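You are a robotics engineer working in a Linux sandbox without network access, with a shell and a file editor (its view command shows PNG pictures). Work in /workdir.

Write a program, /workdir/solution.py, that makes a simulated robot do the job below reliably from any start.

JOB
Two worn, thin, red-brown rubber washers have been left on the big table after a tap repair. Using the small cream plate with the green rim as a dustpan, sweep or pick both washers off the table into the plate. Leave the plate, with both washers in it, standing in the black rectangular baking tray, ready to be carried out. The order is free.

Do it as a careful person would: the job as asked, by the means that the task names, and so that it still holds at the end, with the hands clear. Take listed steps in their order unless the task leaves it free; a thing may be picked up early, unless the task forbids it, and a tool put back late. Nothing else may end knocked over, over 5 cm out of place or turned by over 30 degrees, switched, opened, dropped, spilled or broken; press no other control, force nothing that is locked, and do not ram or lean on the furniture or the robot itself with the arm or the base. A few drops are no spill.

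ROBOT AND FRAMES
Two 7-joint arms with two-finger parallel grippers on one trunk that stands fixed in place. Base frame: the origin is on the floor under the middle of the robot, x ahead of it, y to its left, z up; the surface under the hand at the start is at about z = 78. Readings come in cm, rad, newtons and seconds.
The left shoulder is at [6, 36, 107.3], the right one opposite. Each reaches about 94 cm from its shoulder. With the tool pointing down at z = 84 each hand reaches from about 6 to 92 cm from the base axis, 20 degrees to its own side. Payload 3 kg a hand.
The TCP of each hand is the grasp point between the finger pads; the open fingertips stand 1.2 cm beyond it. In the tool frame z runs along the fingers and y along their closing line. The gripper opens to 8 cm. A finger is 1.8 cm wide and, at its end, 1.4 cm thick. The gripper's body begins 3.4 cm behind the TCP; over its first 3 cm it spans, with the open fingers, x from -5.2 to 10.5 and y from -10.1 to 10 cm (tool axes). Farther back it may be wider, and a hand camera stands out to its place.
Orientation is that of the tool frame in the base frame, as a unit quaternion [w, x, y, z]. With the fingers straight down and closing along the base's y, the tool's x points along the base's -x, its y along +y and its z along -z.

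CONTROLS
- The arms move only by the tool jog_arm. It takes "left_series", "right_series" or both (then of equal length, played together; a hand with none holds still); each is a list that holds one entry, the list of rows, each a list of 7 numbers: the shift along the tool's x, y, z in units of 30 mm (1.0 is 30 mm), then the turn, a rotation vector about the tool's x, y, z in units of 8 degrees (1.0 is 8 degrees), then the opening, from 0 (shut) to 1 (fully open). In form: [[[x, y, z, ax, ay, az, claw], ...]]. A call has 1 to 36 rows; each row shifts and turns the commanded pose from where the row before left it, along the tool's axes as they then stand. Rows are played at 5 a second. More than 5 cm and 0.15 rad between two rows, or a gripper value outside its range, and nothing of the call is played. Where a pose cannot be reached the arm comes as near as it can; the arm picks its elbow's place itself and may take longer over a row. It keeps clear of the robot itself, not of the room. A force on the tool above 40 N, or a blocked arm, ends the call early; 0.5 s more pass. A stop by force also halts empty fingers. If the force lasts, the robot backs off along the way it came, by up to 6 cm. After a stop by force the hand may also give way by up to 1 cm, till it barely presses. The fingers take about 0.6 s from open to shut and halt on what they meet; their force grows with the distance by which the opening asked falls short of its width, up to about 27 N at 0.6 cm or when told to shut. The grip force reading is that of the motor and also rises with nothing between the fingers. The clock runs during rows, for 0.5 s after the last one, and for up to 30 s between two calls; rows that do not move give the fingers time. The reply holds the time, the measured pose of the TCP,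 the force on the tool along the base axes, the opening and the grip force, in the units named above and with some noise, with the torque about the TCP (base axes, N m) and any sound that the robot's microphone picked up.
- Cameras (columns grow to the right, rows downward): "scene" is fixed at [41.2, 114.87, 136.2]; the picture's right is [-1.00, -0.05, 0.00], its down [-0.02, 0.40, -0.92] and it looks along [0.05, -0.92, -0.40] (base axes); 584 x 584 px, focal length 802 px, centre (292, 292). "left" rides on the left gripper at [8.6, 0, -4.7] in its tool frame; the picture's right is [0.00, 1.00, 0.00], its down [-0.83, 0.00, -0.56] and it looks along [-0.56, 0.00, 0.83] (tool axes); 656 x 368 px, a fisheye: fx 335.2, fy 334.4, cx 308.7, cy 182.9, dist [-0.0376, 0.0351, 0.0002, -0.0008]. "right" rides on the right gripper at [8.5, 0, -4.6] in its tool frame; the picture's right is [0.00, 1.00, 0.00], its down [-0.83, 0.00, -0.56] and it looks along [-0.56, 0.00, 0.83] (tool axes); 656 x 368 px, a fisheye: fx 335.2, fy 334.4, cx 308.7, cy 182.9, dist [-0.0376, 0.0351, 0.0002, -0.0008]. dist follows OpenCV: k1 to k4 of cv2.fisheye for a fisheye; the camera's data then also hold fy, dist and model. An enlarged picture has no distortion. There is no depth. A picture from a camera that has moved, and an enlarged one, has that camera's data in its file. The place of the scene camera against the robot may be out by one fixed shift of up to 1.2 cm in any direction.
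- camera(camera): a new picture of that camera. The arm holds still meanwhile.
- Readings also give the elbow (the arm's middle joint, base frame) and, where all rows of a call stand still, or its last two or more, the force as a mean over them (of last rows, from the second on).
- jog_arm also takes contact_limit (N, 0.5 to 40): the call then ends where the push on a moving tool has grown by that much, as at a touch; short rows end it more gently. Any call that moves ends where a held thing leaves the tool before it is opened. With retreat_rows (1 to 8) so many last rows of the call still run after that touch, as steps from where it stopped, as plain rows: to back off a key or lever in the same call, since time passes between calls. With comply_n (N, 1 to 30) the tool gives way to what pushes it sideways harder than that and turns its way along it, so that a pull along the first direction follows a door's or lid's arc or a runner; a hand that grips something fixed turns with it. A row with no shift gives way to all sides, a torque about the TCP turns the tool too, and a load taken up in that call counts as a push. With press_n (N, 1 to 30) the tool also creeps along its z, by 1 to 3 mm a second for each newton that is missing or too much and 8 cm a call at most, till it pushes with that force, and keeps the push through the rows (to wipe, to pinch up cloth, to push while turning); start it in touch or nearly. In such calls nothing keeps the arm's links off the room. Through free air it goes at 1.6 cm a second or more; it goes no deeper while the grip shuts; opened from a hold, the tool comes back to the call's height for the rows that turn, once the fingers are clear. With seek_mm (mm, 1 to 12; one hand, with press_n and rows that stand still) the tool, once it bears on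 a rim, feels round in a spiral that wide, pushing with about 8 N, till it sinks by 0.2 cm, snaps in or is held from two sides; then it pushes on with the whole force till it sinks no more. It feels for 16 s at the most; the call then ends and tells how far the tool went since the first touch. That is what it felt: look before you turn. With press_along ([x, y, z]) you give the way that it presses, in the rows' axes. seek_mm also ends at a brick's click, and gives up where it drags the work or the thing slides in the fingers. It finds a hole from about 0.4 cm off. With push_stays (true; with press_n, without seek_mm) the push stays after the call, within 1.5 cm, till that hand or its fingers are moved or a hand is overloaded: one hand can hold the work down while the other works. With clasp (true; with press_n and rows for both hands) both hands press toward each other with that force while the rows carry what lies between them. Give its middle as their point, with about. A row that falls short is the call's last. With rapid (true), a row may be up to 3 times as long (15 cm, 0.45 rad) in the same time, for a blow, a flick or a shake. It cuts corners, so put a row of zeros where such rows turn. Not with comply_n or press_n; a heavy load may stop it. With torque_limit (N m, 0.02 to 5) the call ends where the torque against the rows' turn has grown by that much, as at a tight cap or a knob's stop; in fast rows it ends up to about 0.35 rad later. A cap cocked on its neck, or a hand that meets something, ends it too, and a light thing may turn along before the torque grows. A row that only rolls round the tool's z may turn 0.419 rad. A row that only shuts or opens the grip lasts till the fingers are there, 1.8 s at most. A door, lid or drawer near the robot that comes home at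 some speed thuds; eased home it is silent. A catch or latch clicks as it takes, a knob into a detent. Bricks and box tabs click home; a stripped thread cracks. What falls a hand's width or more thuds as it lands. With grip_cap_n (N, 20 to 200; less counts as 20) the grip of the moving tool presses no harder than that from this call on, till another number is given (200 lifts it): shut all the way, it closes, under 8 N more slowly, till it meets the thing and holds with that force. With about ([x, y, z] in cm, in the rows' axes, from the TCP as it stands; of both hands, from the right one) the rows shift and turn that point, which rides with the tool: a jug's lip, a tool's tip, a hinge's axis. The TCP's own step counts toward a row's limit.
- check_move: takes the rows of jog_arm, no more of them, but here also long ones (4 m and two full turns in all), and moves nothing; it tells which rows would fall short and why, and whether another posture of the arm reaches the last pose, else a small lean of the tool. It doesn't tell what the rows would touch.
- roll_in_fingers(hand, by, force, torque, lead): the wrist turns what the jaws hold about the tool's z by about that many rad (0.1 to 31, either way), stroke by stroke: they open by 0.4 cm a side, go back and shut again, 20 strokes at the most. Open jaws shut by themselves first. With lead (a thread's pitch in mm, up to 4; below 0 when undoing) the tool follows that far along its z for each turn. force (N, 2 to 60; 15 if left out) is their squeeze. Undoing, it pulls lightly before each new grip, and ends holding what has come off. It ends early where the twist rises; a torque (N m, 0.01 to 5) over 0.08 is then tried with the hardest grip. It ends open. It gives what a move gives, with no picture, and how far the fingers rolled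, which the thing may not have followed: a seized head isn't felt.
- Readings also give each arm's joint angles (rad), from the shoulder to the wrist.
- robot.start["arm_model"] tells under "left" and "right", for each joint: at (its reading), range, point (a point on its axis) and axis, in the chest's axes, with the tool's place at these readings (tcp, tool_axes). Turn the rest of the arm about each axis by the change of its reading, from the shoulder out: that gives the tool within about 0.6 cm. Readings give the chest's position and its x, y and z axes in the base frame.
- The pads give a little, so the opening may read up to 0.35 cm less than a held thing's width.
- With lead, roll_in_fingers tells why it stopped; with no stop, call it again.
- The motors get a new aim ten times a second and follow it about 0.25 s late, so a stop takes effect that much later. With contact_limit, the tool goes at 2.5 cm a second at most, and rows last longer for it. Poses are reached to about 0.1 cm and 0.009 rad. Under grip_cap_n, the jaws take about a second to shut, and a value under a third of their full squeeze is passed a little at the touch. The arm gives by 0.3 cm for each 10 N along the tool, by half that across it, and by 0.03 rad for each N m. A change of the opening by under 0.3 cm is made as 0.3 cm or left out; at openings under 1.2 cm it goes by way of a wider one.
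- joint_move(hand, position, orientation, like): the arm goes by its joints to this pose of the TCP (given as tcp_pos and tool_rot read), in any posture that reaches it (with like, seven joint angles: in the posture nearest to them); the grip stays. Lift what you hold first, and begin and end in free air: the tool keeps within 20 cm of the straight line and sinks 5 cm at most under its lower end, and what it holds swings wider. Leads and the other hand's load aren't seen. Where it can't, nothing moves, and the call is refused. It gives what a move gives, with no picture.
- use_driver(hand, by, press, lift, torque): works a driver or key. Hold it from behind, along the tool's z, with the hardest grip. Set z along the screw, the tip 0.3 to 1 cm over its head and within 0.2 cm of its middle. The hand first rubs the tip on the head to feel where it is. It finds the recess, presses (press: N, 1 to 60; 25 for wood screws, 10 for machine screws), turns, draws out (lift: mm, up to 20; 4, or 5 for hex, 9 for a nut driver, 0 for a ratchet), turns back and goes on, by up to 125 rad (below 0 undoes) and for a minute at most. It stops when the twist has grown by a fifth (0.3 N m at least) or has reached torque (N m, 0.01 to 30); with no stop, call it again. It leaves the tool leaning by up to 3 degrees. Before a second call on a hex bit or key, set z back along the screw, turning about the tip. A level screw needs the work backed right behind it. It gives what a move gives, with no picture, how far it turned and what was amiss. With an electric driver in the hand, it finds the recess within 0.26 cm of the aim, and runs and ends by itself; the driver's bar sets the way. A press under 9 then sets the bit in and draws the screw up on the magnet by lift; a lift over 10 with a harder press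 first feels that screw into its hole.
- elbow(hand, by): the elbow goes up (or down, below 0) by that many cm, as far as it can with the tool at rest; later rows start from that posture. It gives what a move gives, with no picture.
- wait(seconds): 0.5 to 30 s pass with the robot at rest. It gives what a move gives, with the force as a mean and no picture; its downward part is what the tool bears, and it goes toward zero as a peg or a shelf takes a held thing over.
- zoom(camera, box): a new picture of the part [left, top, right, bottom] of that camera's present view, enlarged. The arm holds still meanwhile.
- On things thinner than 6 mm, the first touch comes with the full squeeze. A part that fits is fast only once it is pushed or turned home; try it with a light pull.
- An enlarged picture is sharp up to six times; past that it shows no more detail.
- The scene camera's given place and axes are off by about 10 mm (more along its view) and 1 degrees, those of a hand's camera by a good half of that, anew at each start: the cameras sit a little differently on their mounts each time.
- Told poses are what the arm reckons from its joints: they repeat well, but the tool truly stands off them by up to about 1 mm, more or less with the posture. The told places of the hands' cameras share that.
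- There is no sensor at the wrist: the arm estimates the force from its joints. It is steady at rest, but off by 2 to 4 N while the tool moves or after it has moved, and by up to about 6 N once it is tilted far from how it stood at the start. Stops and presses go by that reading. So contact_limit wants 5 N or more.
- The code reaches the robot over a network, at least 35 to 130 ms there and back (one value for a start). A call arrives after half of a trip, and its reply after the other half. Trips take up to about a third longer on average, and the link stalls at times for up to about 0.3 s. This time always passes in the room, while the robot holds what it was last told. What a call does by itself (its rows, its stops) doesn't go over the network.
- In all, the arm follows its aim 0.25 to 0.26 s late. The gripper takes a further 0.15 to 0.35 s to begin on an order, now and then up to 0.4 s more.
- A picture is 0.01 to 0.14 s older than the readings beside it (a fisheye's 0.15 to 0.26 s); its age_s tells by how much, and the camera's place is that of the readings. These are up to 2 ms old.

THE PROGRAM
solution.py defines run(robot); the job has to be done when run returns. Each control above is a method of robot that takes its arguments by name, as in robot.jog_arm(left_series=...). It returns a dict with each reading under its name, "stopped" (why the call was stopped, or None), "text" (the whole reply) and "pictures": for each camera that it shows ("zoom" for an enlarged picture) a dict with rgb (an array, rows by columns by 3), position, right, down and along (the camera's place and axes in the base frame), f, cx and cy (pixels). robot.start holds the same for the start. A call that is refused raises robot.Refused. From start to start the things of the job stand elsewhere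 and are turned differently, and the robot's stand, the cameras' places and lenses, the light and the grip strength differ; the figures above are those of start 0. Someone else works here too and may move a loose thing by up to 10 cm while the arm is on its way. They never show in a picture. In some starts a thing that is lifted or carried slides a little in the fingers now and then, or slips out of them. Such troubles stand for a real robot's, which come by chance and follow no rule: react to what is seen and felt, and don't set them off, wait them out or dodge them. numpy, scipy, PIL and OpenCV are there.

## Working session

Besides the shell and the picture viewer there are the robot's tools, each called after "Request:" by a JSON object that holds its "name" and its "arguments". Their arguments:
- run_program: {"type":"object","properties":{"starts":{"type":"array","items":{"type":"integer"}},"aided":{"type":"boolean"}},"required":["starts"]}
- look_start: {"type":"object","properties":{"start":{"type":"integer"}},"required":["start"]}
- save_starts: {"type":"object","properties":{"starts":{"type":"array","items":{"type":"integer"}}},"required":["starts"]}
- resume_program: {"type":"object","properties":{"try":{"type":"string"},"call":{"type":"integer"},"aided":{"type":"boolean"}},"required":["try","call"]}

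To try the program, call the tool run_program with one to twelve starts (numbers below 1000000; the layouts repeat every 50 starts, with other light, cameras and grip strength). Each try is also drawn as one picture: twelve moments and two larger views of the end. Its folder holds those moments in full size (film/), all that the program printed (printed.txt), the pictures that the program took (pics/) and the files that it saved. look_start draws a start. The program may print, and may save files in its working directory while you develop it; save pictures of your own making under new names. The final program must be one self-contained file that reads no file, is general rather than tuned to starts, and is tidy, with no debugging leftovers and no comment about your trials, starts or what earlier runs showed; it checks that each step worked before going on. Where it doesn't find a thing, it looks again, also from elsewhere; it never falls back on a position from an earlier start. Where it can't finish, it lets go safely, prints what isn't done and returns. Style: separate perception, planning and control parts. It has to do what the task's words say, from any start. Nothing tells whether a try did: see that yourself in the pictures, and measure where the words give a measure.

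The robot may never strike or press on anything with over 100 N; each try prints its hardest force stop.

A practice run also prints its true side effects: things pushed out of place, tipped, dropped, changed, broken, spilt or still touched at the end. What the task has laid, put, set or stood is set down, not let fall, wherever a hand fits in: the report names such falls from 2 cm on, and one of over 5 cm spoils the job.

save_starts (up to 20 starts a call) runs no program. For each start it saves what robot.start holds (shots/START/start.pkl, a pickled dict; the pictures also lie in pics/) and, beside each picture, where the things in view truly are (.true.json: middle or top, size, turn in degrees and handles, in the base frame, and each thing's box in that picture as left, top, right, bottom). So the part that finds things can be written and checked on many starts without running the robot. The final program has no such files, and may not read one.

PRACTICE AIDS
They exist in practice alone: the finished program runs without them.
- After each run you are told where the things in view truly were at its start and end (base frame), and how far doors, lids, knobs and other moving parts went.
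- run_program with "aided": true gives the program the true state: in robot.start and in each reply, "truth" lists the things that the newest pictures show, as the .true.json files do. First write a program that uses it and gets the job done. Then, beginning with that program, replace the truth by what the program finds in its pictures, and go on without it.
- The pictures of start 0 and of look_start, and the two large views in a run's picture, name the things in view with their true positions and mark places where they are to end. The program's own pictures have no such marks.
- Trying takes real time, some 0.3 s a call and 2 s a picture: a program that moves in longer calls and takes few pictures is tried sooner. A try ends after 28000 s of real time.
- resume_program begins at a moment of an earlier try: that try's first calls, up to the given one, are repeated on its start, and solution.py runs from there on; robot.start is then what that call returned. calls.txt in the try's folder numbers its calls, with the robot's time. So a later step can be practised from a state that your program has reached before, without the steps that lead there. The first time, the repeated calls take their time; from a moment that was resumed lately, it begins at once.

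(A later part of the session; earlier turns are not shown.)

```bash
cd /workdir && cat src/b_perception.py
```

```text
# ------------------------------------------------------------------------- perception

@dataclass(frozen=True)
class Camera:
    """A fisheye camera; the columns of `axes` are the picture's right, its down and the view."""
    pos: np.ndarray
    axes: np.ndarray
    focal: np.ndarray
    centre: np.ndarray
    dist: np.ndarray

    @staticmethod
    def of(picture):
        axes = Rotation.from_matrix(np.column_stack([picture[key] for key in ("right", "down", "along")])).as_matrix()
        return Camera(np.asarray(picture["position"], float), axes, np.array([picture["f"], picture["fy"]]),
                      np.array([picture["cx"], picture["cy"]]), np.asarray(picture["dist"], float))

    def remounted(self, mount):
        """The camera after a small shift and turn (six numbers) along its own axes."""
        turn = Rotation.from_rotvec(mount[3:], degrees=True).as_matrix()
        return replace(self, pos=self.pos + self.axes @ mount[:3], axes=self.axes @ turn)

    def _bent(self, angle):
        return angle * np.polyval(np.append(self.dist[::-1], 1.0), angle ** 2)

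    def pixels(self, points):
        local = (points - self.pos) @ self.axes
        aside = np.linalg.norm(local[..., :2], axis=-1, keepdims=True) + 1e-9
        angle = np.minimum(np.arctan2(aside, local[..., 2:]), 1.5)
        return self.centre + self.focal * self._bent(angle) * local[..., :2] / aside

    def on_plane(self, pixels, point, normal):
        """Where the pixels' rays meet the plane through this point."""
        flat = (pixels - self.centre) / self.focal
        bent = np.linalg.norm(flat, axis=-1, keepdims=True) + 1e-9
        angle = bent
        for _ in range(8):
            angle = angle * bent / self._bent(angle)
        rays = np.concatenate([np.sin(angle) * flat / bent, np.cos(angle)], axis=-1) @ self.axes.T
        return self.pos + rays * ((point - self.pos) @ normal / (rays @ normal))[..., None]


@dataclass(frozen=True)
class Shades:
    """Logarithmic brightness and hues, all relative to the tablecloth; NaN where nothing is seen."""
    light: np.ndarray
    red: np.ndarray       # against green
    yellow: np.ndarray    # against blue

    @property
    def seen(self):
        return np.isfinite(self.light)

    @property
    def green(self):
        return np.minimum(-self.red, self.yellow - self.red / 2)

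    @property
    def neutral(self):
        return np.hypot(self.red, self.yellow) < 0.25

    @property
    def cloth(self):
        return self.neutral & (self.light > -0.65)

    @property
    def black(self):
        return (np.abs(self.red) < 0.3) & (self.light < -0.65)

    @property
    def rubber(self):
        return (self.red > 0.35) & (self.yellow < 1.6 * self.red)


def log_shades(rgb):
    red, green, blue = np.moveaxis(np.log(rgb.astype(np.float32) + 6.0), -1, 0)
    return np.dstack([(red + green + blue) / 3, red - green, (red + green) / 2 - blue])


def cloth_shade(picture):
    """The usual shade of the pale parts of a picture that shows much of the table."""
    shades = log_shades(picture["rgb"]).reshape(-1, 3)
    pale = shades[np.hypot(shades[:, 1], shades[:, 2]) < 0.35]
    return np.median(pale[pale[:, 0] > np.percentile(pale[:, 0], 90) - 0.7], axis=0)


class View:
    """A picture of the hand's camera, with the fingers and the lens's dark corners left out."""

    def __init__(self, picture, pose, opening, mount, cloth):
        self.told = Camera.of(picture)
        self.camera = self.told.remounted(mount)
        self.image = log_shades(picture["rgb"]) - cloth
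        pixels = np.dstack(np.indices(self.image.shape[:2])[::-1])
        self.image[np.linalg.norm((pixels - self.told.centre) / self.told.focal, axis=-1) > 1.02] = np.nan
        for low, high in finger_boxes(opening):
            corners = np.array(list(product(*zip(low - 0.5, high + 0.5))))
            for finger in (corners, corners * (1, -1, 1)):
                self.leave_out(pose.pos + finger @ pose.axes.T)

    def leave_out(self, points):
        """Blanks the part of the picture that the body between these points covers."""
        hidden = np.zeros(self.image.shape[:2], np.uint8)
        cv2.fillConvexPoly(hidden, cv2.convexHull(np.int32(self.camera.pixels(points))), 1)
        self.image[hidden > 0] = np.nan

    def sample(self, points):
        """The shades at a two-dimensional array of points in the room."""
        where = self.camera.pixels(points).astype(np.float32)
        values = cv2.remap(self.image, where, None, cv2.INTER_LINEAR, borderValue=(np.nan,) * 3)
        return Shades(*np.moveaxis(values, -1, 0))


def grid(centre, half, cell):
    """Level points, `cell` apart, in a square or oblong round the centre."""
    steps = [cell * np.arange(-count, count + 1) for count in np.int32(np.ceil(np.broadcast_to(half, 2) / cell))]
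    return centre + np.stack(np.meshgrid(*steps, indexing="ij"), axis=-1)


def mean_under(stencil, values):
    """For each cell, the mean of the values under a stencil centred on it; NaN counts as zero."""
    weights = np.float32(stencil / stencil.sum())
    return cv2.filter2D(np.nan_to_num(np.float32(values)), -1, weights, borderType=cv2.BORDER_CONSTANT)


def ring(inner, outer, cell):
    radius = np.linalg.norm(grid(0.0, outer, cell), axis=-1)
    return (radius >= inner) & (radius <= outer)


def best_cell(score):
    return np.unravel_index(np.argmax(score), score.shape)


def refine(misfit, start, steps, tolerance):
    """The values near the start that fit best, with misfits past the tolerance discounted; and those misfits."""
    fit = least_squares(lambda by: misfit(start + by * steps), np.zeros(len(start)), loss="cauchy", f_scale=tolerance)
    return start + fit.x * steps, np.abs(fit.fun)


def green_ridge(shades, axis, cell):
    """How much greener each sample is than its neighbours to both sides along this axis."""
    green = gaussian_filter1d(np.maximum(shades.green, -0.08), 0.08 / cell, axis)
    aside = round(0.45 / cell)
    return green - np.maximum(np.roll(green, aside, axis), np.roll(green, -aside, axis))


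def band_pixels(view, plate, reach=0.8):
    """Pixels of the green band within reach of where this plate would have it.

    Also gives the share of the band's visible part on which it is found.
    """
    cell = 0.025
    offsets = np.arange(-reach - 0.5, reach + 0.5, cell)
    points = plate.band(np.arange(0.0, 360.0, 3.0), BAND_RADIUS + offsets[:, None, None])
    shades = view.sample(points)
    ridge = np.nan_to_num(green_ridge(shades, 0, cell)) * (np.abs(offsets) <= reach)[:, None]
    visible = shades.seen[np.abs(offsets) < 0.8].all(axis=0)
    found = visible & (ridge.max(axis=0) > 0.02)
    return view.camera.pixels(points[ridge.argmax(axis=0)[found], found]), found.sum() / max(visible.sum(), 1)


def band_misfit(camera, pixels, plate):
    centre = plate.band_centre
    return np.linalg.norm(camera.on_plane(pixels, centre, plate.axes[:, 2]) - centre, axis=-1) - BAND_RADIUS


def fit_plate(view, guess, level=True):
    """The plate near the guess, if its band is seen and is round. Finding its slope wants all of it in view."""
    def plate_of(values):
        return Plate(values[:2], values[2], (0.0, 0.0) if level else tuple(values[3:]))

    values, steps = np.array([[*guess.xy, guess.base, *guess.slope], [1.0, 1.0, 1.0, 0.1, 0.1]])[:, :3 if level else 5]
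    for reach in (1.6, 0.6) if level else (2.2, 1.6, 1.2, 0.6):
        pixels, share = band_pixels(view, plate_of(values), reach)
        if len(pixels) < (20 if level else 60):
            return None
        values, misfits = refine(lambda v: band_misfit(view.camera, pixels, plate_of(v)), values, steps, 0.15)
    is_round = share * np.mean(misfits < 0.15) > 0.6
    return plate_of(values) if is_round and abs(values[2] - guess.base) < 3.5 else None


def find_plate(view, level=True):
    """The plate, anywhere in view."""
    cell = 0.2
    xy = grid(WORK_MIDDLE, WORK_HALF, cell)
    shades = view.sample(at_height(xy, TABLE_Z + BAND_HEIGHT))
    ridge = np.clip(np.fmax(green_ridge(shades, 0, cell), green_ridge(shades, 1, cell)), 0.0, 0.06)
    band, face = ring(BAND_RADIUS - 0.5, BAND_RADIUS + 0.5, cell), ring(0.0, 8.5, cell)
    score = mean_under(band, ridge) * mean_under(face, shades.cloth)
    return fit_plate(view, Plate(xy[best_cell(score)], TABLE_Z), level)


def fit_mount(views, plates):
    """The camera's shift and turn on its mount that makes these views of one plate agree.

    Gives the mount, the plate and the typical misfit that is left.
    """
    bands = [band_pixels(view, plate)[0] for view, plate in zip(views, plates)]

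    def misfit(values):
        mount, plate = values[:6], Plate(values[6:8], values[8])
        errors = [band_misfit(view.told.remounted(mount), pixels, plate) for view, pixels in zip(views, bands)]
        return np.concatenate(errors + [0.15 * mount, [plate.base - TABLE_Z]])

    start = np.concatenate([np.zeros(6), plates[-1].xy, [TABLE_Z]])
    fit = least_squares(misfit, least_squares(misfit, start).x, loss="soft_l1", f_scale=0.05)
    return fit.x[:6], Plate(fit.x[6:8], fit.x[8]), float(np.percentile(np.abs(fit.fun), 75))


def droop(view, held_plate, grip):
    """By how many degrees the held plate's far edge hangs lower than it should; infinite if that edge is not seen."""
    downhill = np.degrees(np.arctan2(held_plate.slope[1], held_plate.slope[0]))
    far_edge, angles = downhill + np.arange(-40.0, 41.0, 2.0), np.arange(-8.0, 20.0, 0.1)
    shades = view.sample(np.array([held_plate.swung(grip, angle).band(far_edge) for angle in angles]))
    # The band is greener and darker than the plate's face just inside it.
    bandlike = gaussian_filter1d(shades.green - 0.2 * shades.light, 2.0, axis=0)
    contrast = np.median(np.nan_to_num(bandlike[:-10] - bandlike[10:]), axis=1)
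    return angles[contrast.argmax()] if contrast.max() > 0.07 else np.inf


def standing_washer(camera, patch, base):
    """The washer on its edge that covers these points of a flat one's upper face, if they have that outline."""
    spot = patch.mean(axis=0)
    slant = (spot - camera.pos[:2]) / (camera.pos[2] - base - WASHER_HEIGHT)
    # Without the share that its height adds along the line of sight, it is wide in one direction only.
    (thin, wide), axes = np.linalg.eigh(4.0 * np.cov(patch.T) / WASHER_RADIUS ** 2 - np.outer(slant, slant))
    if abs(thin) < 0.35 and 0.7 < wide < 1.6:
        return Washer(spot - (WASHER_RADIUS - WASHER_HEIGHT) * slant, base, axes[:, 0])
    return None


def find_washers(view, base, centre=WORK_MIDDLE, half=WORK_HALF):
    """Red-brown discs of a washer's size that lie or stand at this height on plain ground."""
    cell = 0.12
    xy = grid(centre, np.add(half, 2.5), cell)
    shades = view.sample(at_height(xy, base + WASHER_HEIGHT))
    rubber = shades.rubber
    around = ring(WASHER_RADIUS + 0.45, WASHER_RADIUS + 1.0, cell)
    pale, black = mean_under(around, shades.cloth), mean_under(around, shades.black)
    plain = np.maximum(pale + 0.6 * black, black)
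    score = mean_under(ring(0.6, WASHER_RADIUS - 0.15, cell), rubber) * plain
    washers = []
    while score.max() > 0.75:
        spot = peak = xy[best_cell(score)]
        for _ in range(2):
            spot = xy[rubber & (np.linalg.norm(xy - spot, axis=-1) < WASHER_RADIUS + 0.35)].mean(axis=0)
        washers.append(Washer(spot, base))
        score[np.linalg.norm(xy - peak, axis=-1) < 1.8] = 0.0
    count, labels = cv2.connectedComponents(np.uint8(rubber & (plain > 0.5)))
    for patch in (labels == label for label in range(1, count)):
        is_new = all(distance(xy[patch].mean(axis=0), washer.xy) > 2.0 for washer in washers)
        if is_new and patch.sum() * cell ** 2 > 0.5 and plain[patch].mean() > 0.85:
            washers += filter(None, [standing_washer(view.camera, xy[patch], base)])
    return washers


def settled(view, washer, scene):
    """The washer, moved along the line of sight onto what it lies on."""
    sight = at_height(washer.xy, washer.base + WASHER_HEIGHT) - view.camera.pos

    def lying_at(base):
        return replace(washer, xy=washer.xy + sight[:2] * (base - washer.base) / sight[2], base=base)

    on_plate = washer
    for _ in range(6):
        on_plate = lying_at((on_plate.base + scene.plate.surface(on_plate.xy)) / 2)
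    return on_plate if distance(on_plate.xy, scene.plate.xy) < PLATE_RADIUS else lying_at(scene.ground_at(washer.xy))


def fit_tray(view, guess):
    """The tray near the guess, from the places where its black walls end against the cloth.

    Also gives the share of its outline that is seen to fit.
    """
    tray, cell = guess, 0.1
    for reach in (3.5, 2.2):
        edge, normal = tray.outline(spacing=1.0, spare_corner=2.0)
        # A wall that faces the camera ends at its foot, the others at their top.
        facing = np.sum((view.camera.pos[:2] - edge) * normal, axis=1) > TRAY_FLARE * (view.camera.pos[2] - TABLE_Z)
        offsets = np.arange(-reach, reach, cell)
        points = edge + (offsets[:, None] - facing * TRAY_FLARE * TRAY_HEIGHT)[..., None] * normal
        shades = view.sample(at_height(points, TABLE_Z + ~facing * TRAY_HEIGHT))
        span = np.arange(-8, 9)[:, None]
        step = mean_under(span < 0, shades.black) + mean_under(span > 0, shades.cloth)
        found = step.max(axis=0) > 1.8
        walls, sides = (edge + offsets[step.argmax(axis=0), None] * normal)[found], normal[found] @ tray.axes.T
        if np.abs(sides).sum(axis=0).min() < 8:
            return guess, 0.0

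        def misfit(values):
            local = (walls - values[:2]) @ Tray(values[:2], values[2]).axes.T
            return np.sum(local * sides, axis=1) - np.abs(sides) @ TRAY_HALF
        values, misfits = refine(misfit, np.append(tray.xy, tray.yaw), (1.0, 1.0, 4.0), 0.3)
        tray = Tray(values[:2], values[2])
    return tray, np.sum(misfits < 0.7) / len(edge)


def guess_tray(view):
    """The likeliest place of a black oblong of the tray's size with cloth around it, if there is one."""
    cell = 1.0
    xy = grid(WORK_MIDDLE, WORK_HALF + TRAY_HALF[0], cell)
    shades = view.sample(at_height(xy, TABLE_Z + TRAY_HEIGHT / 2))
    offsets = grid(0.0, np.linalg.norm(TRAY_HALF) + 4.0, cell)
    best, guess = 0.25, None
    for yaw in range(0, 180, 6):
        room = Tray(np.zeros(2), yaw).room_around(offsets)
        inside, around = (room > 0.0) & (room < 3.0), (room < -1.0) & (room > -3.5)
        score = mean_under(inside, shades.black) * mean_under(around, shades.cloth)
        if score.max() > best:
            best, guess = score.max(), Tray(xy[best_cell(score)], yaw)
    return guess


def tray_mismatch(view, tray, held_plate):
    """The area near the camera, past the held plate, on which the view contradicts this place of the tray."""
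    outline = held_plate.band(np.arange(0.0, 360.0, 5.0), PLATE_RADIUS + 0.8)
    view.leave_out(np.vstack([outline + 0.6 * held_plate.axes[:, 2], outline - 0.8 * held_plate.axes[:, 2]]))
    cell, reach, foot = 0.5, 32.0, view.camera.pos[:2]
    xy = grid(foot, reach, cell)
    shades = view.sample(at_height(xy, TABLE_Z))
    at_wall_height = xy + (foot - xy) * TRAY_HEIGHT / (view.camera.pos[2] - TABLE_Z)
    room = np.maximum(tray.room_around(xy), tray.room_around(at_wall_height))
    bare = (room > 0.8) & shades.neutral & (shades.light > -0.35)
    covered = (room < -2.0) & (room > -9.0) & shades.black & (shades.light < -1.0)
    return np.sum((bare | covered) & (np.linalg.norm(xy - foot, axis=-1) < reach)) * cell ** 2


def find_surroundings(views, tray, plate):
    """The table's outline and the other things on it. Small or black ones count as low, the rest as tall."""
    cell = 0.4
    xy = grid(WORK_MIDDLE, WORK_HALF, cell)
    maps = [view.sample(at_height(xy, TABLE_Z + LOW_HEIGHT / 2)) for view in views]

    def outlines(mask, narrowest):
        mask = cv2.morphologyEx(np.uint8(mask), cv2.MORPH_OPEN, np.uint8(ring(0.0, narrowest / 2, cell)))
        return cv2.findContours(mask, cv2.RETR_EXTERNAL, cv2.CHAIN_APPROX_NONE)[0]

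    def points(outline):
        return xy[tuple(outline[:, 0, ::-1].T)]

    patches = [outlines(shades.cloth & (shades.red < 0.08), 4.0) for shades in maps]
    cloths = [max(found, key=cv2.contourArea) for found in patches if found]
    under_tray = outlines(tray.room_around(xy) > 0.0, 4.0)
    hull = cv2.convexHull(np.vstack([*cloths, *under_tray]))
    table = cv2.fillConvexPoly(np.zeros(xy.shape[:2], np.uint8), hull, 1)
    inland = cv2.erode(table, np.uint8(ring(0.0, 3.0, cell))) > 0
    unknown = (tray.room_around(xy) < -2.5) & (np.linalg.norm(xy - plate.xy, axis=-1) > PLATE_RADIUS + 2.5)
    low, tall = [np.empty((0, 3))], [np.empty((0, 3))]
    for shades in maps:
        other = unknown & shades.seen & ~shades.cloth & ~shades.rubber
        for outline in outlines(other & inland, 1.2):
            low += [at_height(points(outline)[::2], TABLE_Z + z) for z in (LOW_HEIGHT / 2, LOW_HEIGHT)]
        for outline in outlines(other & ~shades.neutral & ~shades.black, 6.0):
            if inland[tuple(outline[:, 0, ::-1].T)].any():
                tall += [at_height(points(outline)[::5], TABLE_Z + z) for z in np.arange(4.0, TALL_HEIGHT, 5.0)]
    return Surroundings(points(hull), np.vstack(low), np.vstack(tall))
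```

```bash
cd /workdir && cat src/c_plan.py
```

```text
# --------------------------------------------------------------------------- planning

SPOT_HEIGHT, LOOK_HEIGHT, CARRY_HEIGHT = 12.0, 3.2, 3.5
HOOK_TILT, HOOK_OPENING = 4.5, 6.5
ROLL_UP = ((3.0, 7.0), (6.0, 11.0), (10.0, 19.0), (15.0, 27.0), (20.0, 33.0))   # the plate's roll, the hand's tilt
WASHER_OPENING, RELEASE_OPENING = 4.2, 2.8
ELBOW_ROOM = 5.0        # wanted before the arm is fully folded
TIGHT_ELBOW_ROOM = 10.0     # with less, the forearm only clears the shoulder on one side
TOO_COSTLY = 300.0      # a plan of this cost touches something or is out of reach
BODY_BOXES = np.array([[[-5.2, 0.0, -10.0], [3.2, 10.2, -3.4]],
                       [[0.0, 0.0, -10.0], [10.5, 2.2, -3.4]],
                       [[-9.0, 0.0, -28.0], [9.0, 9.0, -10.0]]])


def hand_gap(pose, opening, points):
    """Least distance from the points to the hand, taken as a few boxes in the tool frame."""
    boxes = np.concatenate([finger_boxes(opening), BODY_BOXES])
    local = (points - pose.pos) @ pose.axes
    local[:, 1] = np.abs(local[:, 1])
    outside = np.maximum(np.maximum(boxes[:, None, 0] - local, local - boxes[:, None, 1]), 0.0)
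    return float(np.linalg.norm(outside, axis=-1).min(initial=np.inf))


def level_gap(xy, points):
    return float(np.linalg.norm(points[:, :2] - xy, axis=1).min(initial=np.inf))


def circle(xy, radius, z, spacing=0.5):
    angles = np.linspace(0.0, 360.0, int(2 * np.pi * radius / spacing) + 1, endpoint=False)
    return at_height(xy + radius * heading(angles), z)


def low_points(scene, xy, leave_out=()):
    """Points near this place on the low things that the hand could run into."""
    edge, normal = scene.tray.outline()
    points = [scene.surroundings.low]
    points += [at_height(edge - inset * normal, TABLE_Z + TRAY_HEIGHT) for inset in (0.0, TRAY_WALL)]
    points += [circle(washer.xy, WASHER_RADIUS, washer.base + WASHER_HEIGHT)
               for washer in scene.washers if washer not in leave_out]
    if scene.plate not in leave_out:
        points += [circle(scene.plate.xy, radius, scene.plate.base + z) for radius, z in PLATE_PROFILE[2:]]
    points = np.vstack(points)
    return points[np.linalg.norm(points[:, :2] - xy, axis=1) < 25.0]


def crowding(gap, enough):
    """Cost of a clearance: nothing from `enough` on, steep towards a touch."""
    return 400.0 * max(0.0, 1.0 - gap / enough) ** 2


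def tall_crowding(scene, pose):
    return crowding(hand_gap(pose, FULL_OPENING, scene.surroundings.tall), 8.0)


def misgiving(scene, pose):
    """Cost of doing again what went amiss."""
    turns = [abs(pose.yaw - other.yaw) for other in scene.mishaps if distance(pose.pos, other.pos) < 8.0]
    return sum(30.0 * max(0.0, 1.0 - turn / 30.0) for turn in turns)


def stretch(pose):
    """Least distance from the shoulder to the wrist with the hand in this pose."""
    x, y, z = (SHOULDER - pose.pos) @ pose.axes
    return np.hypot(np.hypot(x, y) - WRIST_BESIDE, z + WRIST_BEHIND)


def elbow_room(pose):
    """How much nearer to the shoulder the hand could come."""
    return min(stretch(pose), distance(pose.pos, SHOULDER)) - ARM_FOLDED


def cramp(pose):
    """Cost of a folded arm."""
    return (max(0.0, 34.0 - stretch(pose)) / 4.0) ** 2 + crowding(elbow_room(pose), ELBOW_ROOM + 1.0)


def strain(pose):
    """Cost of a wound-up or straightened wrist and of a folded or stretched arm."""
    reach, ahead = stretch(pose), bearing(pose.pos)
    outward = np.degrees(np.arcsin(pose.axes[:2, 2] @ heading(ahead)))
    straightened = max(0.0, outward - np.interp(distance(pose.pos, SHOULDER), (55.0, 70.0, 78.0), (11.0, 22.0, 33.0)))
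    return (((pose.yaw - ahead + 30.0) / 35.0) ** 2 + (straightened / 3.0) ** 2 + cramp(pose)
            + max(0.0, reach - ARM_LENGTH + 6.0) ** 2 + 3.0 * crowding(ARM_LENGTH - reach, 1.5))


def unfolded(pose, room=ELBOW_ROOM):
    """The pose, moved away from the shoulder until the elbow has this much room."""
    while elbow_room(pose) < room:
        pose = pose.shifted(at_height(0.5 * heading(bearing(pose.pos)), 0.0))
    return pose


def way_round(start, end):
    """The straight way to the end, bent round the shoulder where it would fold the arm too far."""
    room = min(ELBOW_ROOM, elbow_room(start), elbow_room(end))
    between = [start.blend(end, share) for share in np.linspace(0.0, 1.0, 8)[1:-1]]
    return [unfolded(pose, room) for pose in between if elbow_room(pose) < room - 0.3] + [end]


def view_pose(xy, height, turn=0.0):
    """A pose, fingers down, whose camera looks at this point of the table from the shoulder's side of it."""
    ahead = bearing(xy)
    spot = xy - (0.55 * (height + 4.7) - 8.6) * heading(ahead + turn) - 4.0 * abs(sin(turn)) * heading(ahead)
    pose = Pose(at_height(spot, TABLE_Z + height), ahead + turn)
    while stretch(pose) > ARM_LENGTH - 3.0:
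        pose = pose.shifted(at_height(-heading(bearing(pose.pos)), 0.0))
    return unfolded(pose)


@dataclass(frozen=True)
class LipHold:
    """A way to hold the plate: one finger in its well, the other's pad hooked under its lip."""
    plate: Plate
    yaw: float
    side: int       # +1: the hand is on the camera's right of the plate

    @property
    def outward(self):
        return heading(self.yaw - 90.0 * self.side)

    def _pose(self, radius, height, tilt):
        pos = at_height(self.plate.xy + radius * self.outward, self.plate.base + height)
        return Pose(pos, self.yaw, self.side * tilt)

    def _beside(self, pad, opening, tilt, lift):
        """The pose and opening with the outer pad this far from the plate's middle and its tip this high."""
        height = lift + FINGERTIP * cos(tilt) + (opening / 2 + FINGER_THICKNESS) * sin(tilt)
        return self._pose(pad - opening / 2 * cos(tilt) + (height - LIP_HEIGHT) * sin(tilt), height, tilt), opening

    def _rolled(self, roll, tilt):
        """The fingers are shut on the plate, which stands on the far edge of its foot."""
        along = PLATE_FOOT_RADIUS + np.interp(roll + tilt, (11.0, 17.5, 29.0, 52.0), (7.2, 7.0, 6.7, 6.55))
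        above = np.interp(roll + tilt, (11.0, 29.0, 43.0), (1.43, 1.36, 1.25))
        radius = along * cos(roll) - above * sin(roll) - PLATE_FOOT_RADIUS
        return self._pose(radius, along * sin(roll) + above * cos(roll), tilt)

    def on_ground(self, base):
        return replace(self, plate=replace(self.plate, base=base))

    def straddle(self):
        """The outer fingertip stands on the ground beside the lip."""
        return self._beside(10.2, HOOK_OPENING, HOOK_TILT, 0.0)[0]

    def slide_in(self):
        """The outer fingertip, pressed on the ground, brings the top of its pad under the lip."""
        return [self._beside(pad, HOOK_OPENING, HOOK_TILT, -0.15)[0] for pad in (10.2, 8.7)]

    def close_in(self):
        """Poses, each with its opening, that ease the lip up and slide the plate up to the inner finger."""
        return [self._beside(8.7, HOOK_OPENING, HOOK_TILT, 0.25), self.pushed()._beside(8.45, 3.4, 6.0, 0.32)]

    def pushed(self):
        """The hold as it is once the fingers have closed in."""
        return replace(self, plate=replace(self.plate, xy=self.plate.xy - 1.3 * self.outward))

    def roll_up(self):
        return [self._rolled(*stage) for stage in ROLL_UP]

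    def aloft(self):
        return self.on_ground(TABLE_Z + CARRY_HEIGHT).roll_up()[-1]

    def plate_aloft(self):
        roll = ROLL_UP[-1][0]
        xy = self.plate.xy - PLATE_FOOT_RADIUS * (1.0 - cos(roll)) * self.outward
        base = TABLE_Z + CARRY_HEIGHT + PLATE_FOOT_RADIUS * sin(roll)
        return Plate(xy, base, tuple(-np.radians(roll) * self.outward))

    def taken_along(self, pose, scene):
        """The hold that lets the plate straight down from this pose of the hand."""
        turned = replace(self, yaw=pose.yaw)
        xy = self.plate.xy + (pose.pos - turned.aloft().pos)[:2]
        return replace(turned, plate=Plate(xy, scene.ground_at(xy)))

    def roll_down(self):
        return self.roll_up()[:2:-1]

    def unhook(self):
        """Poses, each with its opening, that let the lip down and take the pad out from under it."""
        return [(self._rolled(10.0, 19.0), 1.5), (self._rolled(7.0, 13.0), 2.1), (self._rolled(3.5, 7.5), 2.8),
                self._beside(9.0, 4.4, 5.0, 0.3), self._beside(10.2, HOOK_OPENING, 5.0, 0.3)]

    def strain(self):
        return (strain(self.straddle()) + strain(self.aloft())) / 2


@dataclass(frozen=True)
class PlateMove:
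    pickup: LipHold
    landing: LipHold
    bow: float      # how far the way bends to the left

    def way(self, shares):
        """The holds at these shares of the way."""
        start, end = self.pickup, self.landing
        chord = end.plate.xy - start.plate.xy
        left = np.array([-chord[1], chord[0]]) / max(np.linalg.norm(chord), 1.0)
        return [LipHold(Plate(start.plate.xy + share * chord + self.bow * sin(180.0 * share) * left, TABLE_Z),
                        start.yaw + share * (end.yaw - start.yaw), start.side) for share in shares]

    def outline(self, start):
        """The main poses of the whole move for a hand that stands at the start."""
        down = self.pickup.straddle()
        carried = [hold.aloft() for hold in self.way(np.linspace(0.0, 1.0, 5))]
        return [*way_round(start, down.shifted(12.0 * UP)), down, *carried,
                *self.landing.roll_down(), self.landing.straddle()]


def lip_holds(plate, sides=(1, -1)):
    return [LipHold(plate, bearing(plate.xy) + turn, side) for side in sides for turn in range(-150, 91, 10)]


def cheapest(candidates, cost, count):
    """The best candidates, each after its cost."""
    return sorted(((cost(candidate), candidate) for candidate in candidates), key=lambda pair: pair[0])[:count]


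def plan_pickups(scene, side):
    points = low_points(scene, scene.plate.xy, leave_out=(scene.plate,))
    beside = points[np.linalg.norm(points[:, :2] - scene.plate.xy, axis=1) > PLATE_RADIUS - 1.0]

    def cost(hold):
        stages = [(hold.straddle(), HOOK_OPENING), *hold.close_in(), (hold.pushed().roll_up()[-1], 0.5)]
        gap = min(hand_gap(pose, opening, points) for pose, opening in stages)
        footing = scene.surroundings.room_around(hold.plate.xy + 11.0 * hold.outward)
        shoved = max(0.0, PLATE_RADIUS + 0.5 - level_gap(hold.pushed().plate.xy, beside))
        return (hold.strain() + crowding(gap, 1.2) + crowding(footing, 4.0) + 6.0 * shoved ** 2
                + misgiving(scene, hold.straddle())
                + tall_crowding(scene, hold.straddle()) + tall_crowding(scene, hold.aloft()))
    return cheapest(lip_holds(scene.plate, [side]), cost, 6)


def plan_landings(scene, side):
    tray = scene.tray
    spots = tray.xy + np.array(list(product((-4.5, -2.0, 0.0, 2.0, 4.5), (-0.8, 0.0, 0.8)))) @ tray.axes
    washers = np.array([washer.xy for washer in scene.loose_washers]).reshape(-1, 2)

    def cost(hold):
        xy = hold.plate.xy
        finger = xy + 12.3 * hold.outward
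        room = crowding(tray.room_around(xy) - PLATE_RADIUS, 2.4) + crowding(tray.room_around(finger), 1.2)
        return hold.strain() + room + 0.5 * distance(xy, tray.xy) + crowding(level_gap(xy, washers), PLATE_RADIUS + 3.0)
    holds = [hold for xy in spots for hold in lip_holds(Plate(xy, TABLE_Z + TRAY_FLOOR), [side])]
    return cheapest(holds, cost, 6)


def way_cost(scene, move):
    """The plate keeps over the table, off tall things and the shoulder, and goes round low things where it can."""
    around, holds = scene.surroundings, move.way(np.linspace(0.1, 0.9, 9))
    spots = [hold.plate.xy for hold in holds]
    over_low = max(0.0, PLATE_RADIUS + 2.5 - min(level_gap(xy, around.low) for xy in spots))
    return ((move.bow / 3.0) ** 2 + over_low ** 2 + crowding(min(map(around.room_around, spots)), PLATE_RADIUS)
            + crowding(min(level_gap(xy, around.tall) for xy in spots) - PLATE_RADIUS, 6.0)
            + max(cramp(hold.aloft()) for hold in holds))


def plan_plate_moves(scene):
    """Ways to bring the plate into the tray, best first."""
    rated = []
    for side in (1, -1):
        pickups, landings = plan_pickups(scene, side), plan_landings(scene, side)
        bows = [PlateMove(pickups[0][1], landings[0][1], bow) for bow in range(-12, 13, 2)]
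        bow = min(bows, key=lambda move: way_cost(scene, move)).bow
        for (first, pickup), (last, landing) in product(pickups, landings):
            move = PlateMove(pickup, landing, bow)
            poses = [hold.aloft() for hold in move.way((0.25, 0.5, 0.75, 1.0))]
            passing = max(tall_crowding(scene, pose) + cramp(pose) for pose in poses)
            rated.append((first + last + passing + abs(landing.yaw - pickup.yaw) / 40.0, move))
    return [move for _, move in sorted(rated, key=lambda pair: pair[0])]


def plan_refuge(scene, move, share):
    """The share of the way, near this one, at which a drooping plate can be let down on free ground."""
    def free_radius(xy):
        return min(-scene.tray.room_around(xy) - 3.0, level_gap(xy, scene.surroundings.low) - 2.0)

    def is_free(hold):
        return free_radius(hold.plate.xy) > PLATE_RADIUS and free_radius(hold.plate.xy + 12.0 * hold.outward) > 1.0

    here = move.way([share])[0]
    if scene.tray.room_around(here.plate.xy - 8.0 * here.outward) > 0.0:
        return 1.0
    shares = np.arange(share, 0.0, -0.04)
    return next((share for share, hold in zip(shares, move.way(shares)) if is_free(hold)), 0.0)


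def plan_drag(scene):
    """The pose of the shut fingers in the well of a perched plate, and the shift that brings it onto flat ground."""
    plate, tray, around = scene.plate, scene.tray, scene.surroundings
    downhill = np.array(plate.slope) / max(np.linalg.norm(plate.slope), sin(3.0))
    inward = tray.room_around(plate.xy + 2.0 * downhill) > 0.0

    def spot_cost(xy):
        from_wall = (tray.room_around(xy) if inward else -tray.room_around(xy) - TRAY_WALL) - PLATE_RADIUS
        cost = distance(xy, plate.xy) - 0.5 * downhill @ (xy - plate.xy) + crowding(from_wall, 2.2)
        if not inward:
            cost += crowding(around.room_around(xy), PLATE_RADIUS)
            cost += crowding(level_gap(xy, around.low), PLATE_RADIUS + 1.5)
        return cost
    spots = [plate.xy + far * heading(angle) for far in np.arange(1.5, 14.0) for angle in range(0, 360, 10)]
    shift = cheapest(spots, spot_cost, 1)[0][1] - plate.xy
    ahead = np.degrees(np.arctan2(shift[1], shift[0]))
    washers = np.vstack([np.empty((0, 3))] + [circle(washer.xy, WASHER_RADIUS, 0.0) for washer in scene.washers])
    poses = [Pose(at_height(xy, plate.surface(xy) + FINGERTIP), bearing(xy) + turn) for turn in range(-110, 61, 10)
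             for xy in plate.xy + 3.0 * heading(ahead + np.arange(-60, 61, 10))]

    def pose_cost(pose):
        gap = hand_gap(pose.with_z(FINGERTIP), 0.0, washers)
        lead = heading(ahead) @ (pose.pos[:2] - plate.xy)
        end = pose.shifted(at_height(shift, 0.0))
        return strain(pose) + strain(end) + crowding(gap, 0.5) + misgiving(scene, pose) - 10.0 * lead
    return cheapest(poses, pose_cost, 1)[0][1], at_height(shift + 0.6 * heading(ahead), 0.0)


def tips_at(spot, yaw, lean):
    """The pose with the fingertips flat on this point of a ground that slopes as the fingers lean."""
    pose = Pose(spot, yaw, lean=lean)
    return pose.shifted(-FINGERTIP * pose.axes[:, 2])


def reaching_poses(spot, leans):
    """Poses with the fingertips on level ground at this point.

    Those that lean by these angles stand on an edge, and reach farther out or, below zero, farther in.
    """
    ahead = bearing(spot)
    poses = [tips_at(spot, ahead + turn, 0.0) for turn in range(-130, 71, 10)]
    for lean, turn in product(leans, range(-45, 46, 15)):
        onto_edge = FINGER_WIDTH * at_height(0.3 * np.sign(lean) * heading(ahead + turn), sin(abs(lean)) / 2)
        poses.append(tips_at(spot + onto_edge, ahead + turn, lean))
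    return poses


def reaching_cost(scene, pose):
    return strain(pose) + abs(pose.lean) + tall_crowding(scene, pose) + misgiving(scene, pose)


def plan_washer_grasp(scene, washer):
    """The cost and the pose with the fingertips on the ground on both sides of the washer.

    On level ground the fingers never lean in: with the wrist right over them, a folded arm touches down too hard.
    """
    spot, ahead = at_height(washer.xy, washer.base), bearing(washer.xy)
    if scene.is_on_plate(washer):
        dx, dy = washer.xy - scene.plate.xy
        yaws = ahead + wrap(np.degrees(np.arctan2(dy, dx)) + np.array([0.0, 180.0]) - ahead + 30.0) - 30.0
        poses = [tips_at(spot, yaws[0], RIM_SLOPE), tips_at(spot, yaws[1], -RIM_SLOPE)]
        points = low_points(scene, washer.xy, leave_out=(washer, scene.plate))
    else:
        poses = reaching_poses(spot, leans=(12.0, 20.0))
        points = low_points(scene, washer.xy, leave_out=(washer,))

    def cost(pose):
        gap = hand_gap(pose, WASHER_OPENING, points)
        return reaching_cost(scene, pose) + crowding(gap, 1.5)
    return cheapest(poses, cost, 1)[0]


def plan_nudge(scene, washer):
    """The two poses between which the shut fingers tip a standing washer over."""
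    points = low_points(scene, washer.xy, leave_out=(washer,))
    ends = reaching_poses(at_height(washer.xy, washer.base + 1.2 * WASHER_RADIUS), leans=(12.0, 20.0))
    pushes = [(end.shifted(at_height(run_up * washer.facing, 0.0)), end) for end in ends for run_up in (3.2, -3.2)]

    def cost(push):
        lands_at = washer.xy + 0.45 * (push[1].pos - push[0].pos)[:2]
        gap = min(hand_gap(pose, 0.0, points) for pose in push)
        return reaching_cost(scene, push[0]) + crowding(gap, 1.0) + 0.5 * crowding(level_gap(lands_at, points), 4.0)
    return cheapest(pushes, cost, 1)[0][1]


def plan_washer_drop(scene, hold):
    """The cost and the pose that lays a held washer on the plate's floor, clear of this hold's finger."""
    plate = scene.plate
    points = low_points(scene, plate.xy)
    wanted = plate.xy - 1.0 * hold.outward + np.outer((1.7, -1.7), heading(hold.yaw))
    spots = [*wanted, *circle(plate.xy, 2.4, 0.0, spacing=1.5)[:, :2], plate.xy]

    def cost(candidate):
        xy, pose = candidate
        gap = min(hand_gap(pose, RELEASE_OPENING, points), level_gap(xy, points) - WASHER_RADIUS)
        return reaching_cost(scene, pose) + crowding(gap, 0.8) + 6.0 * level_gap(xy, wanted) ** 2
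    floor = plate.base + PLATE_FLOOR
    candidates = [(xy, pose) for xy in spots for pose in reaching_poses(at_height(xy, floor), leans=(-10.0, 10.0))]
    least, (_, pose) = cheapest(candidates, cost, 1)[0]
    return least, pose
```

```bash
cd /workdir && cat src/d_control.py
```

```text
# ---------------------------------------------------------------------------- control

class Hand:
    """Moves one hand through poses by jog rows and keeps its latest readings."""

    MAX_ROWS, ROW_CM, ROW_DEGREES = 36, 3.0, 8.0
    FREE, CAREFUL, SLOW, FEELING = (3.5, 7.0), (1.6, 3.5), (0.4, 1.5), (0.1, 1.0)   # cm and degrees a row
    TOUCH_N, BUMP_N, FIRM_N = 6.0, 12.0, 20.0

    def __init__(self, robot, side):
        self.robot, self.side = robot, side
        self.aim = Pose(np.zeros(3))
        self._read(robot.start)
        self.aim = self.pose
        self.asked_opening = min(self.opening, FULL_OPENING)

    def _read(self, reply):
        self.pose = Pose.from_reading(reply[f"{self.side}_tcp_pos"], reply[f"{self.side}_tool_rot"], self.aim.yaw)
        self.opening = reply[f"{self.side}_opening"]
        self.forearm_roll, self.wrist_bend = reply[f"{self.side}_joint angles"][4:6]

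    def _steps(self, path, pace, ease):
        """Cuts the path into poses that lie one row apart."""
        poses = [self.aim] + list(path)
        rows = [max(shift / pace[0], turn / pace[1], 1e-6) for shift, turn in map(Pose.span, poses, poses[1:])]
        marks = np.concatenate([[0.0], np.cumsum(rows)])
        share = np.linspace(0.0, 1.0, int(np.ceil(marks[-1] * (1.5 if ease else 1.0))) + 1)[1:]
        if ease:
            share = share * share * (3.0 - 2.0 * share)
        places = np.interp(share * marks[-1], marks, np.arange(len(poses)))
        legs = np.minimum(places.astype(int), len(rows) - 1)
        return [poses[leg].blend(poses[leg + 1], place - leg) for leg, place in zip(legs, places)]

    def _series(self, steps, openings):
        rows = []
        for a, b, opening in zip([self.aim] + steps, steps, openings):
            shift = a.axes.T @ (b.pos - a.pos) / self.ROW_CM
            turn = Rotation.from_matrix(a.axes.T @ b.axes).as_rotvec(degrees=True) / self.ROW_DEGREES
            rows.append([*map(float, shift), *map(float, turn), float(opening / FULL_OPENING)])
        return {f"{self.side}_series": [rows]}

    def _play(self, steps, openings=None, limit=None, **options):
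        """Returns the setback that kept the hand from reaching the last step, or None."""
        if limit:
            options["contact_limit"] = limit
        openings = np.full(len(steps), self.asked_opening) if openings is None else np.asarray(openings)
        for part in np.array_split(np.arange(len(steps)), -(-len(steps) // self.MAX_ROWS)):
            chunk = [steps[i] for i in part]
            reply = self.robot.jog_arm(**self._series(chunk, openings[part]), **options)
            self.aim = chunk[-1]
            self._read(reply)
            is_cut_short = reply["stopped"] and openings[part[-1]] != self.asked_opening
            self.asked_opening = min(self.opening, FULL_OPENING) if is_cut_short else openings[part[-1]]
            if reply["stopped"] or "out of reach" in reply["text"]:
                shift, turn = self.pose.span(self.aim)
                self.aim = self.pose
                if reply["stopped"]:
                    return Setback(reply["stopped"])
                if shift > 0.5 or turn > 3.0:
                    return OutOfReach("a pose is out of the arm's reach")
        return None

    def _insist(self, steps, openings=None, limit=None):
        if setback := self._play(steps, openings, limit):
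            raise setback

    @property
    def is_holding(self):
        return self.asked_opening == 0.0 and self.opening > 0.2

    @property
    def has_lost_hold(self):
        return self.asked_opening == 0.0 and not self.is_holding

    def can_follow(self, path):
        """Asks the robot whether it reaches the whole path, cut as finely as one call allows."""
        for stride in (8.0, 14.0, 25.0, 50.0):
            steps = []
            for a, b in zip([self.aim] + path, path):
                shift, turn = a.span(b)
                count = int(max(shift, turn / 2) / stride) + 1
                steps += [a.blend(b, (i + 1) / count) for i in range(count)]
            if len(steps) <= self.MAX_ROWS:
                break
        reply = self.robot.check_move(**self._series(steps, [self.asked_opening] * len(steps)))
        return "fall short" not in reply["text"]

    def move(self, *path, pace=FREE, limit=None):
        """Follows the path; with a limit, it gives up at a push of that many newtons."""
        self._insist(self._steps(path, pace, ease=not limit), limit=limit)

    def go_to(self, pose, pace=FREE):
        self.move(*way_round(self.aim, pose), pace=pace)

    def feel_way(self, *path):
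        """Follows the path carefully; returns whether it got through without a bump."""
        return self._play(self._steps(path, self.CAREFUL, ease=False), limit=self.BUMP_N) is None

    def drag(self, shift):
        """Shifts the hand as far as it gets with the fingertips pressed on what is under them."""
        steps = self._steps([self.aim.shifted(shift)], self.SLOW, ease=False)
        self._play(steps, limit=self.FIRM_N, press_n=self.TOUCH_N)
        self.aim = replace(self.aim, pos=self.pose.pos)

    def move_while_opening(self, stages, limit=None):
        """Goes through (pose, opening) stages with the arm and the fingers in step."""
        shares = np.linspace(0.0, 1.0, 7)[1:]
        legs = list(zip([(self.aim, self.opening)] + stages, stages))
        self._insist([a.blend(b, share) for (a, _), (b, _) in legs for share in shares],
                     [a + share * (b - a) for (_, a), (_, b) in legs for share in shares], limit)

    def set_opening(self, opening):
        if opening != self.asked_opening:
            self._insist([self.aim], [opening])
            self.settle()

    def feel_down(self, expected, beyond=0.7):
        """Sinks until it touches; returns by how much that was above the expected pose, or None without a touch."""
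        for height, pace in ((0.7, self.SLOW), (-beyond, self.FEELING)):
            self.settle()
            if self._play(self._steps([expected.shifted(height * UP)], pace, ease=False), limit=self.TOUCH_N):
                return self.pose.pos[2] - expected.pos[2]
        return None

    def settle(self):
        self._read(self.robot.wait(seconds=0.5))

    def picture(self):
        """A picture taken at rest. Later rows count from the measured place, so small errors do not add up."""
        self.settle()
        self.aim = replace(self.aim, pos=self.pose.pos)
        return self.robot.camera(camera=self.side)["pictures"][self.side]

    def swing_elbow_in(self):
        """Takes the elbow to the trunk's side, where the arm can fold farthest. Wants free air round the hand."""
        if self.forearm_roll < 0.3:
            ahead, yaw = np.radians([bearing(self.aim.pos), self.aim.yaw])
            like = np.array([-0.75 - ahead, -0.7, 0.8, 2.75, 0.55, 1.0, yaw - ahead - 0.4])
            orientation = np.roll(Rotation.from_matrix(self.aim.axes).as_quat(), 1)
            with suppress(self.robot.Refused):
                self._read(self.robot.joint_move(hand=self.side, position=self.aim.pos.tolist(),
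                                                 orientation=orientation.tolist(), like=like.tolist()))
                self.aim = self.pose

    def bend_wrist(self):
        """Lowers the elbow if the wrist is nearly straight, for there the arm presses hard and feels badly."""
        if self.wrist_bend < 0.35:
            self._read(self.robot.elbow(hand=self.side, by=-6.0))
```

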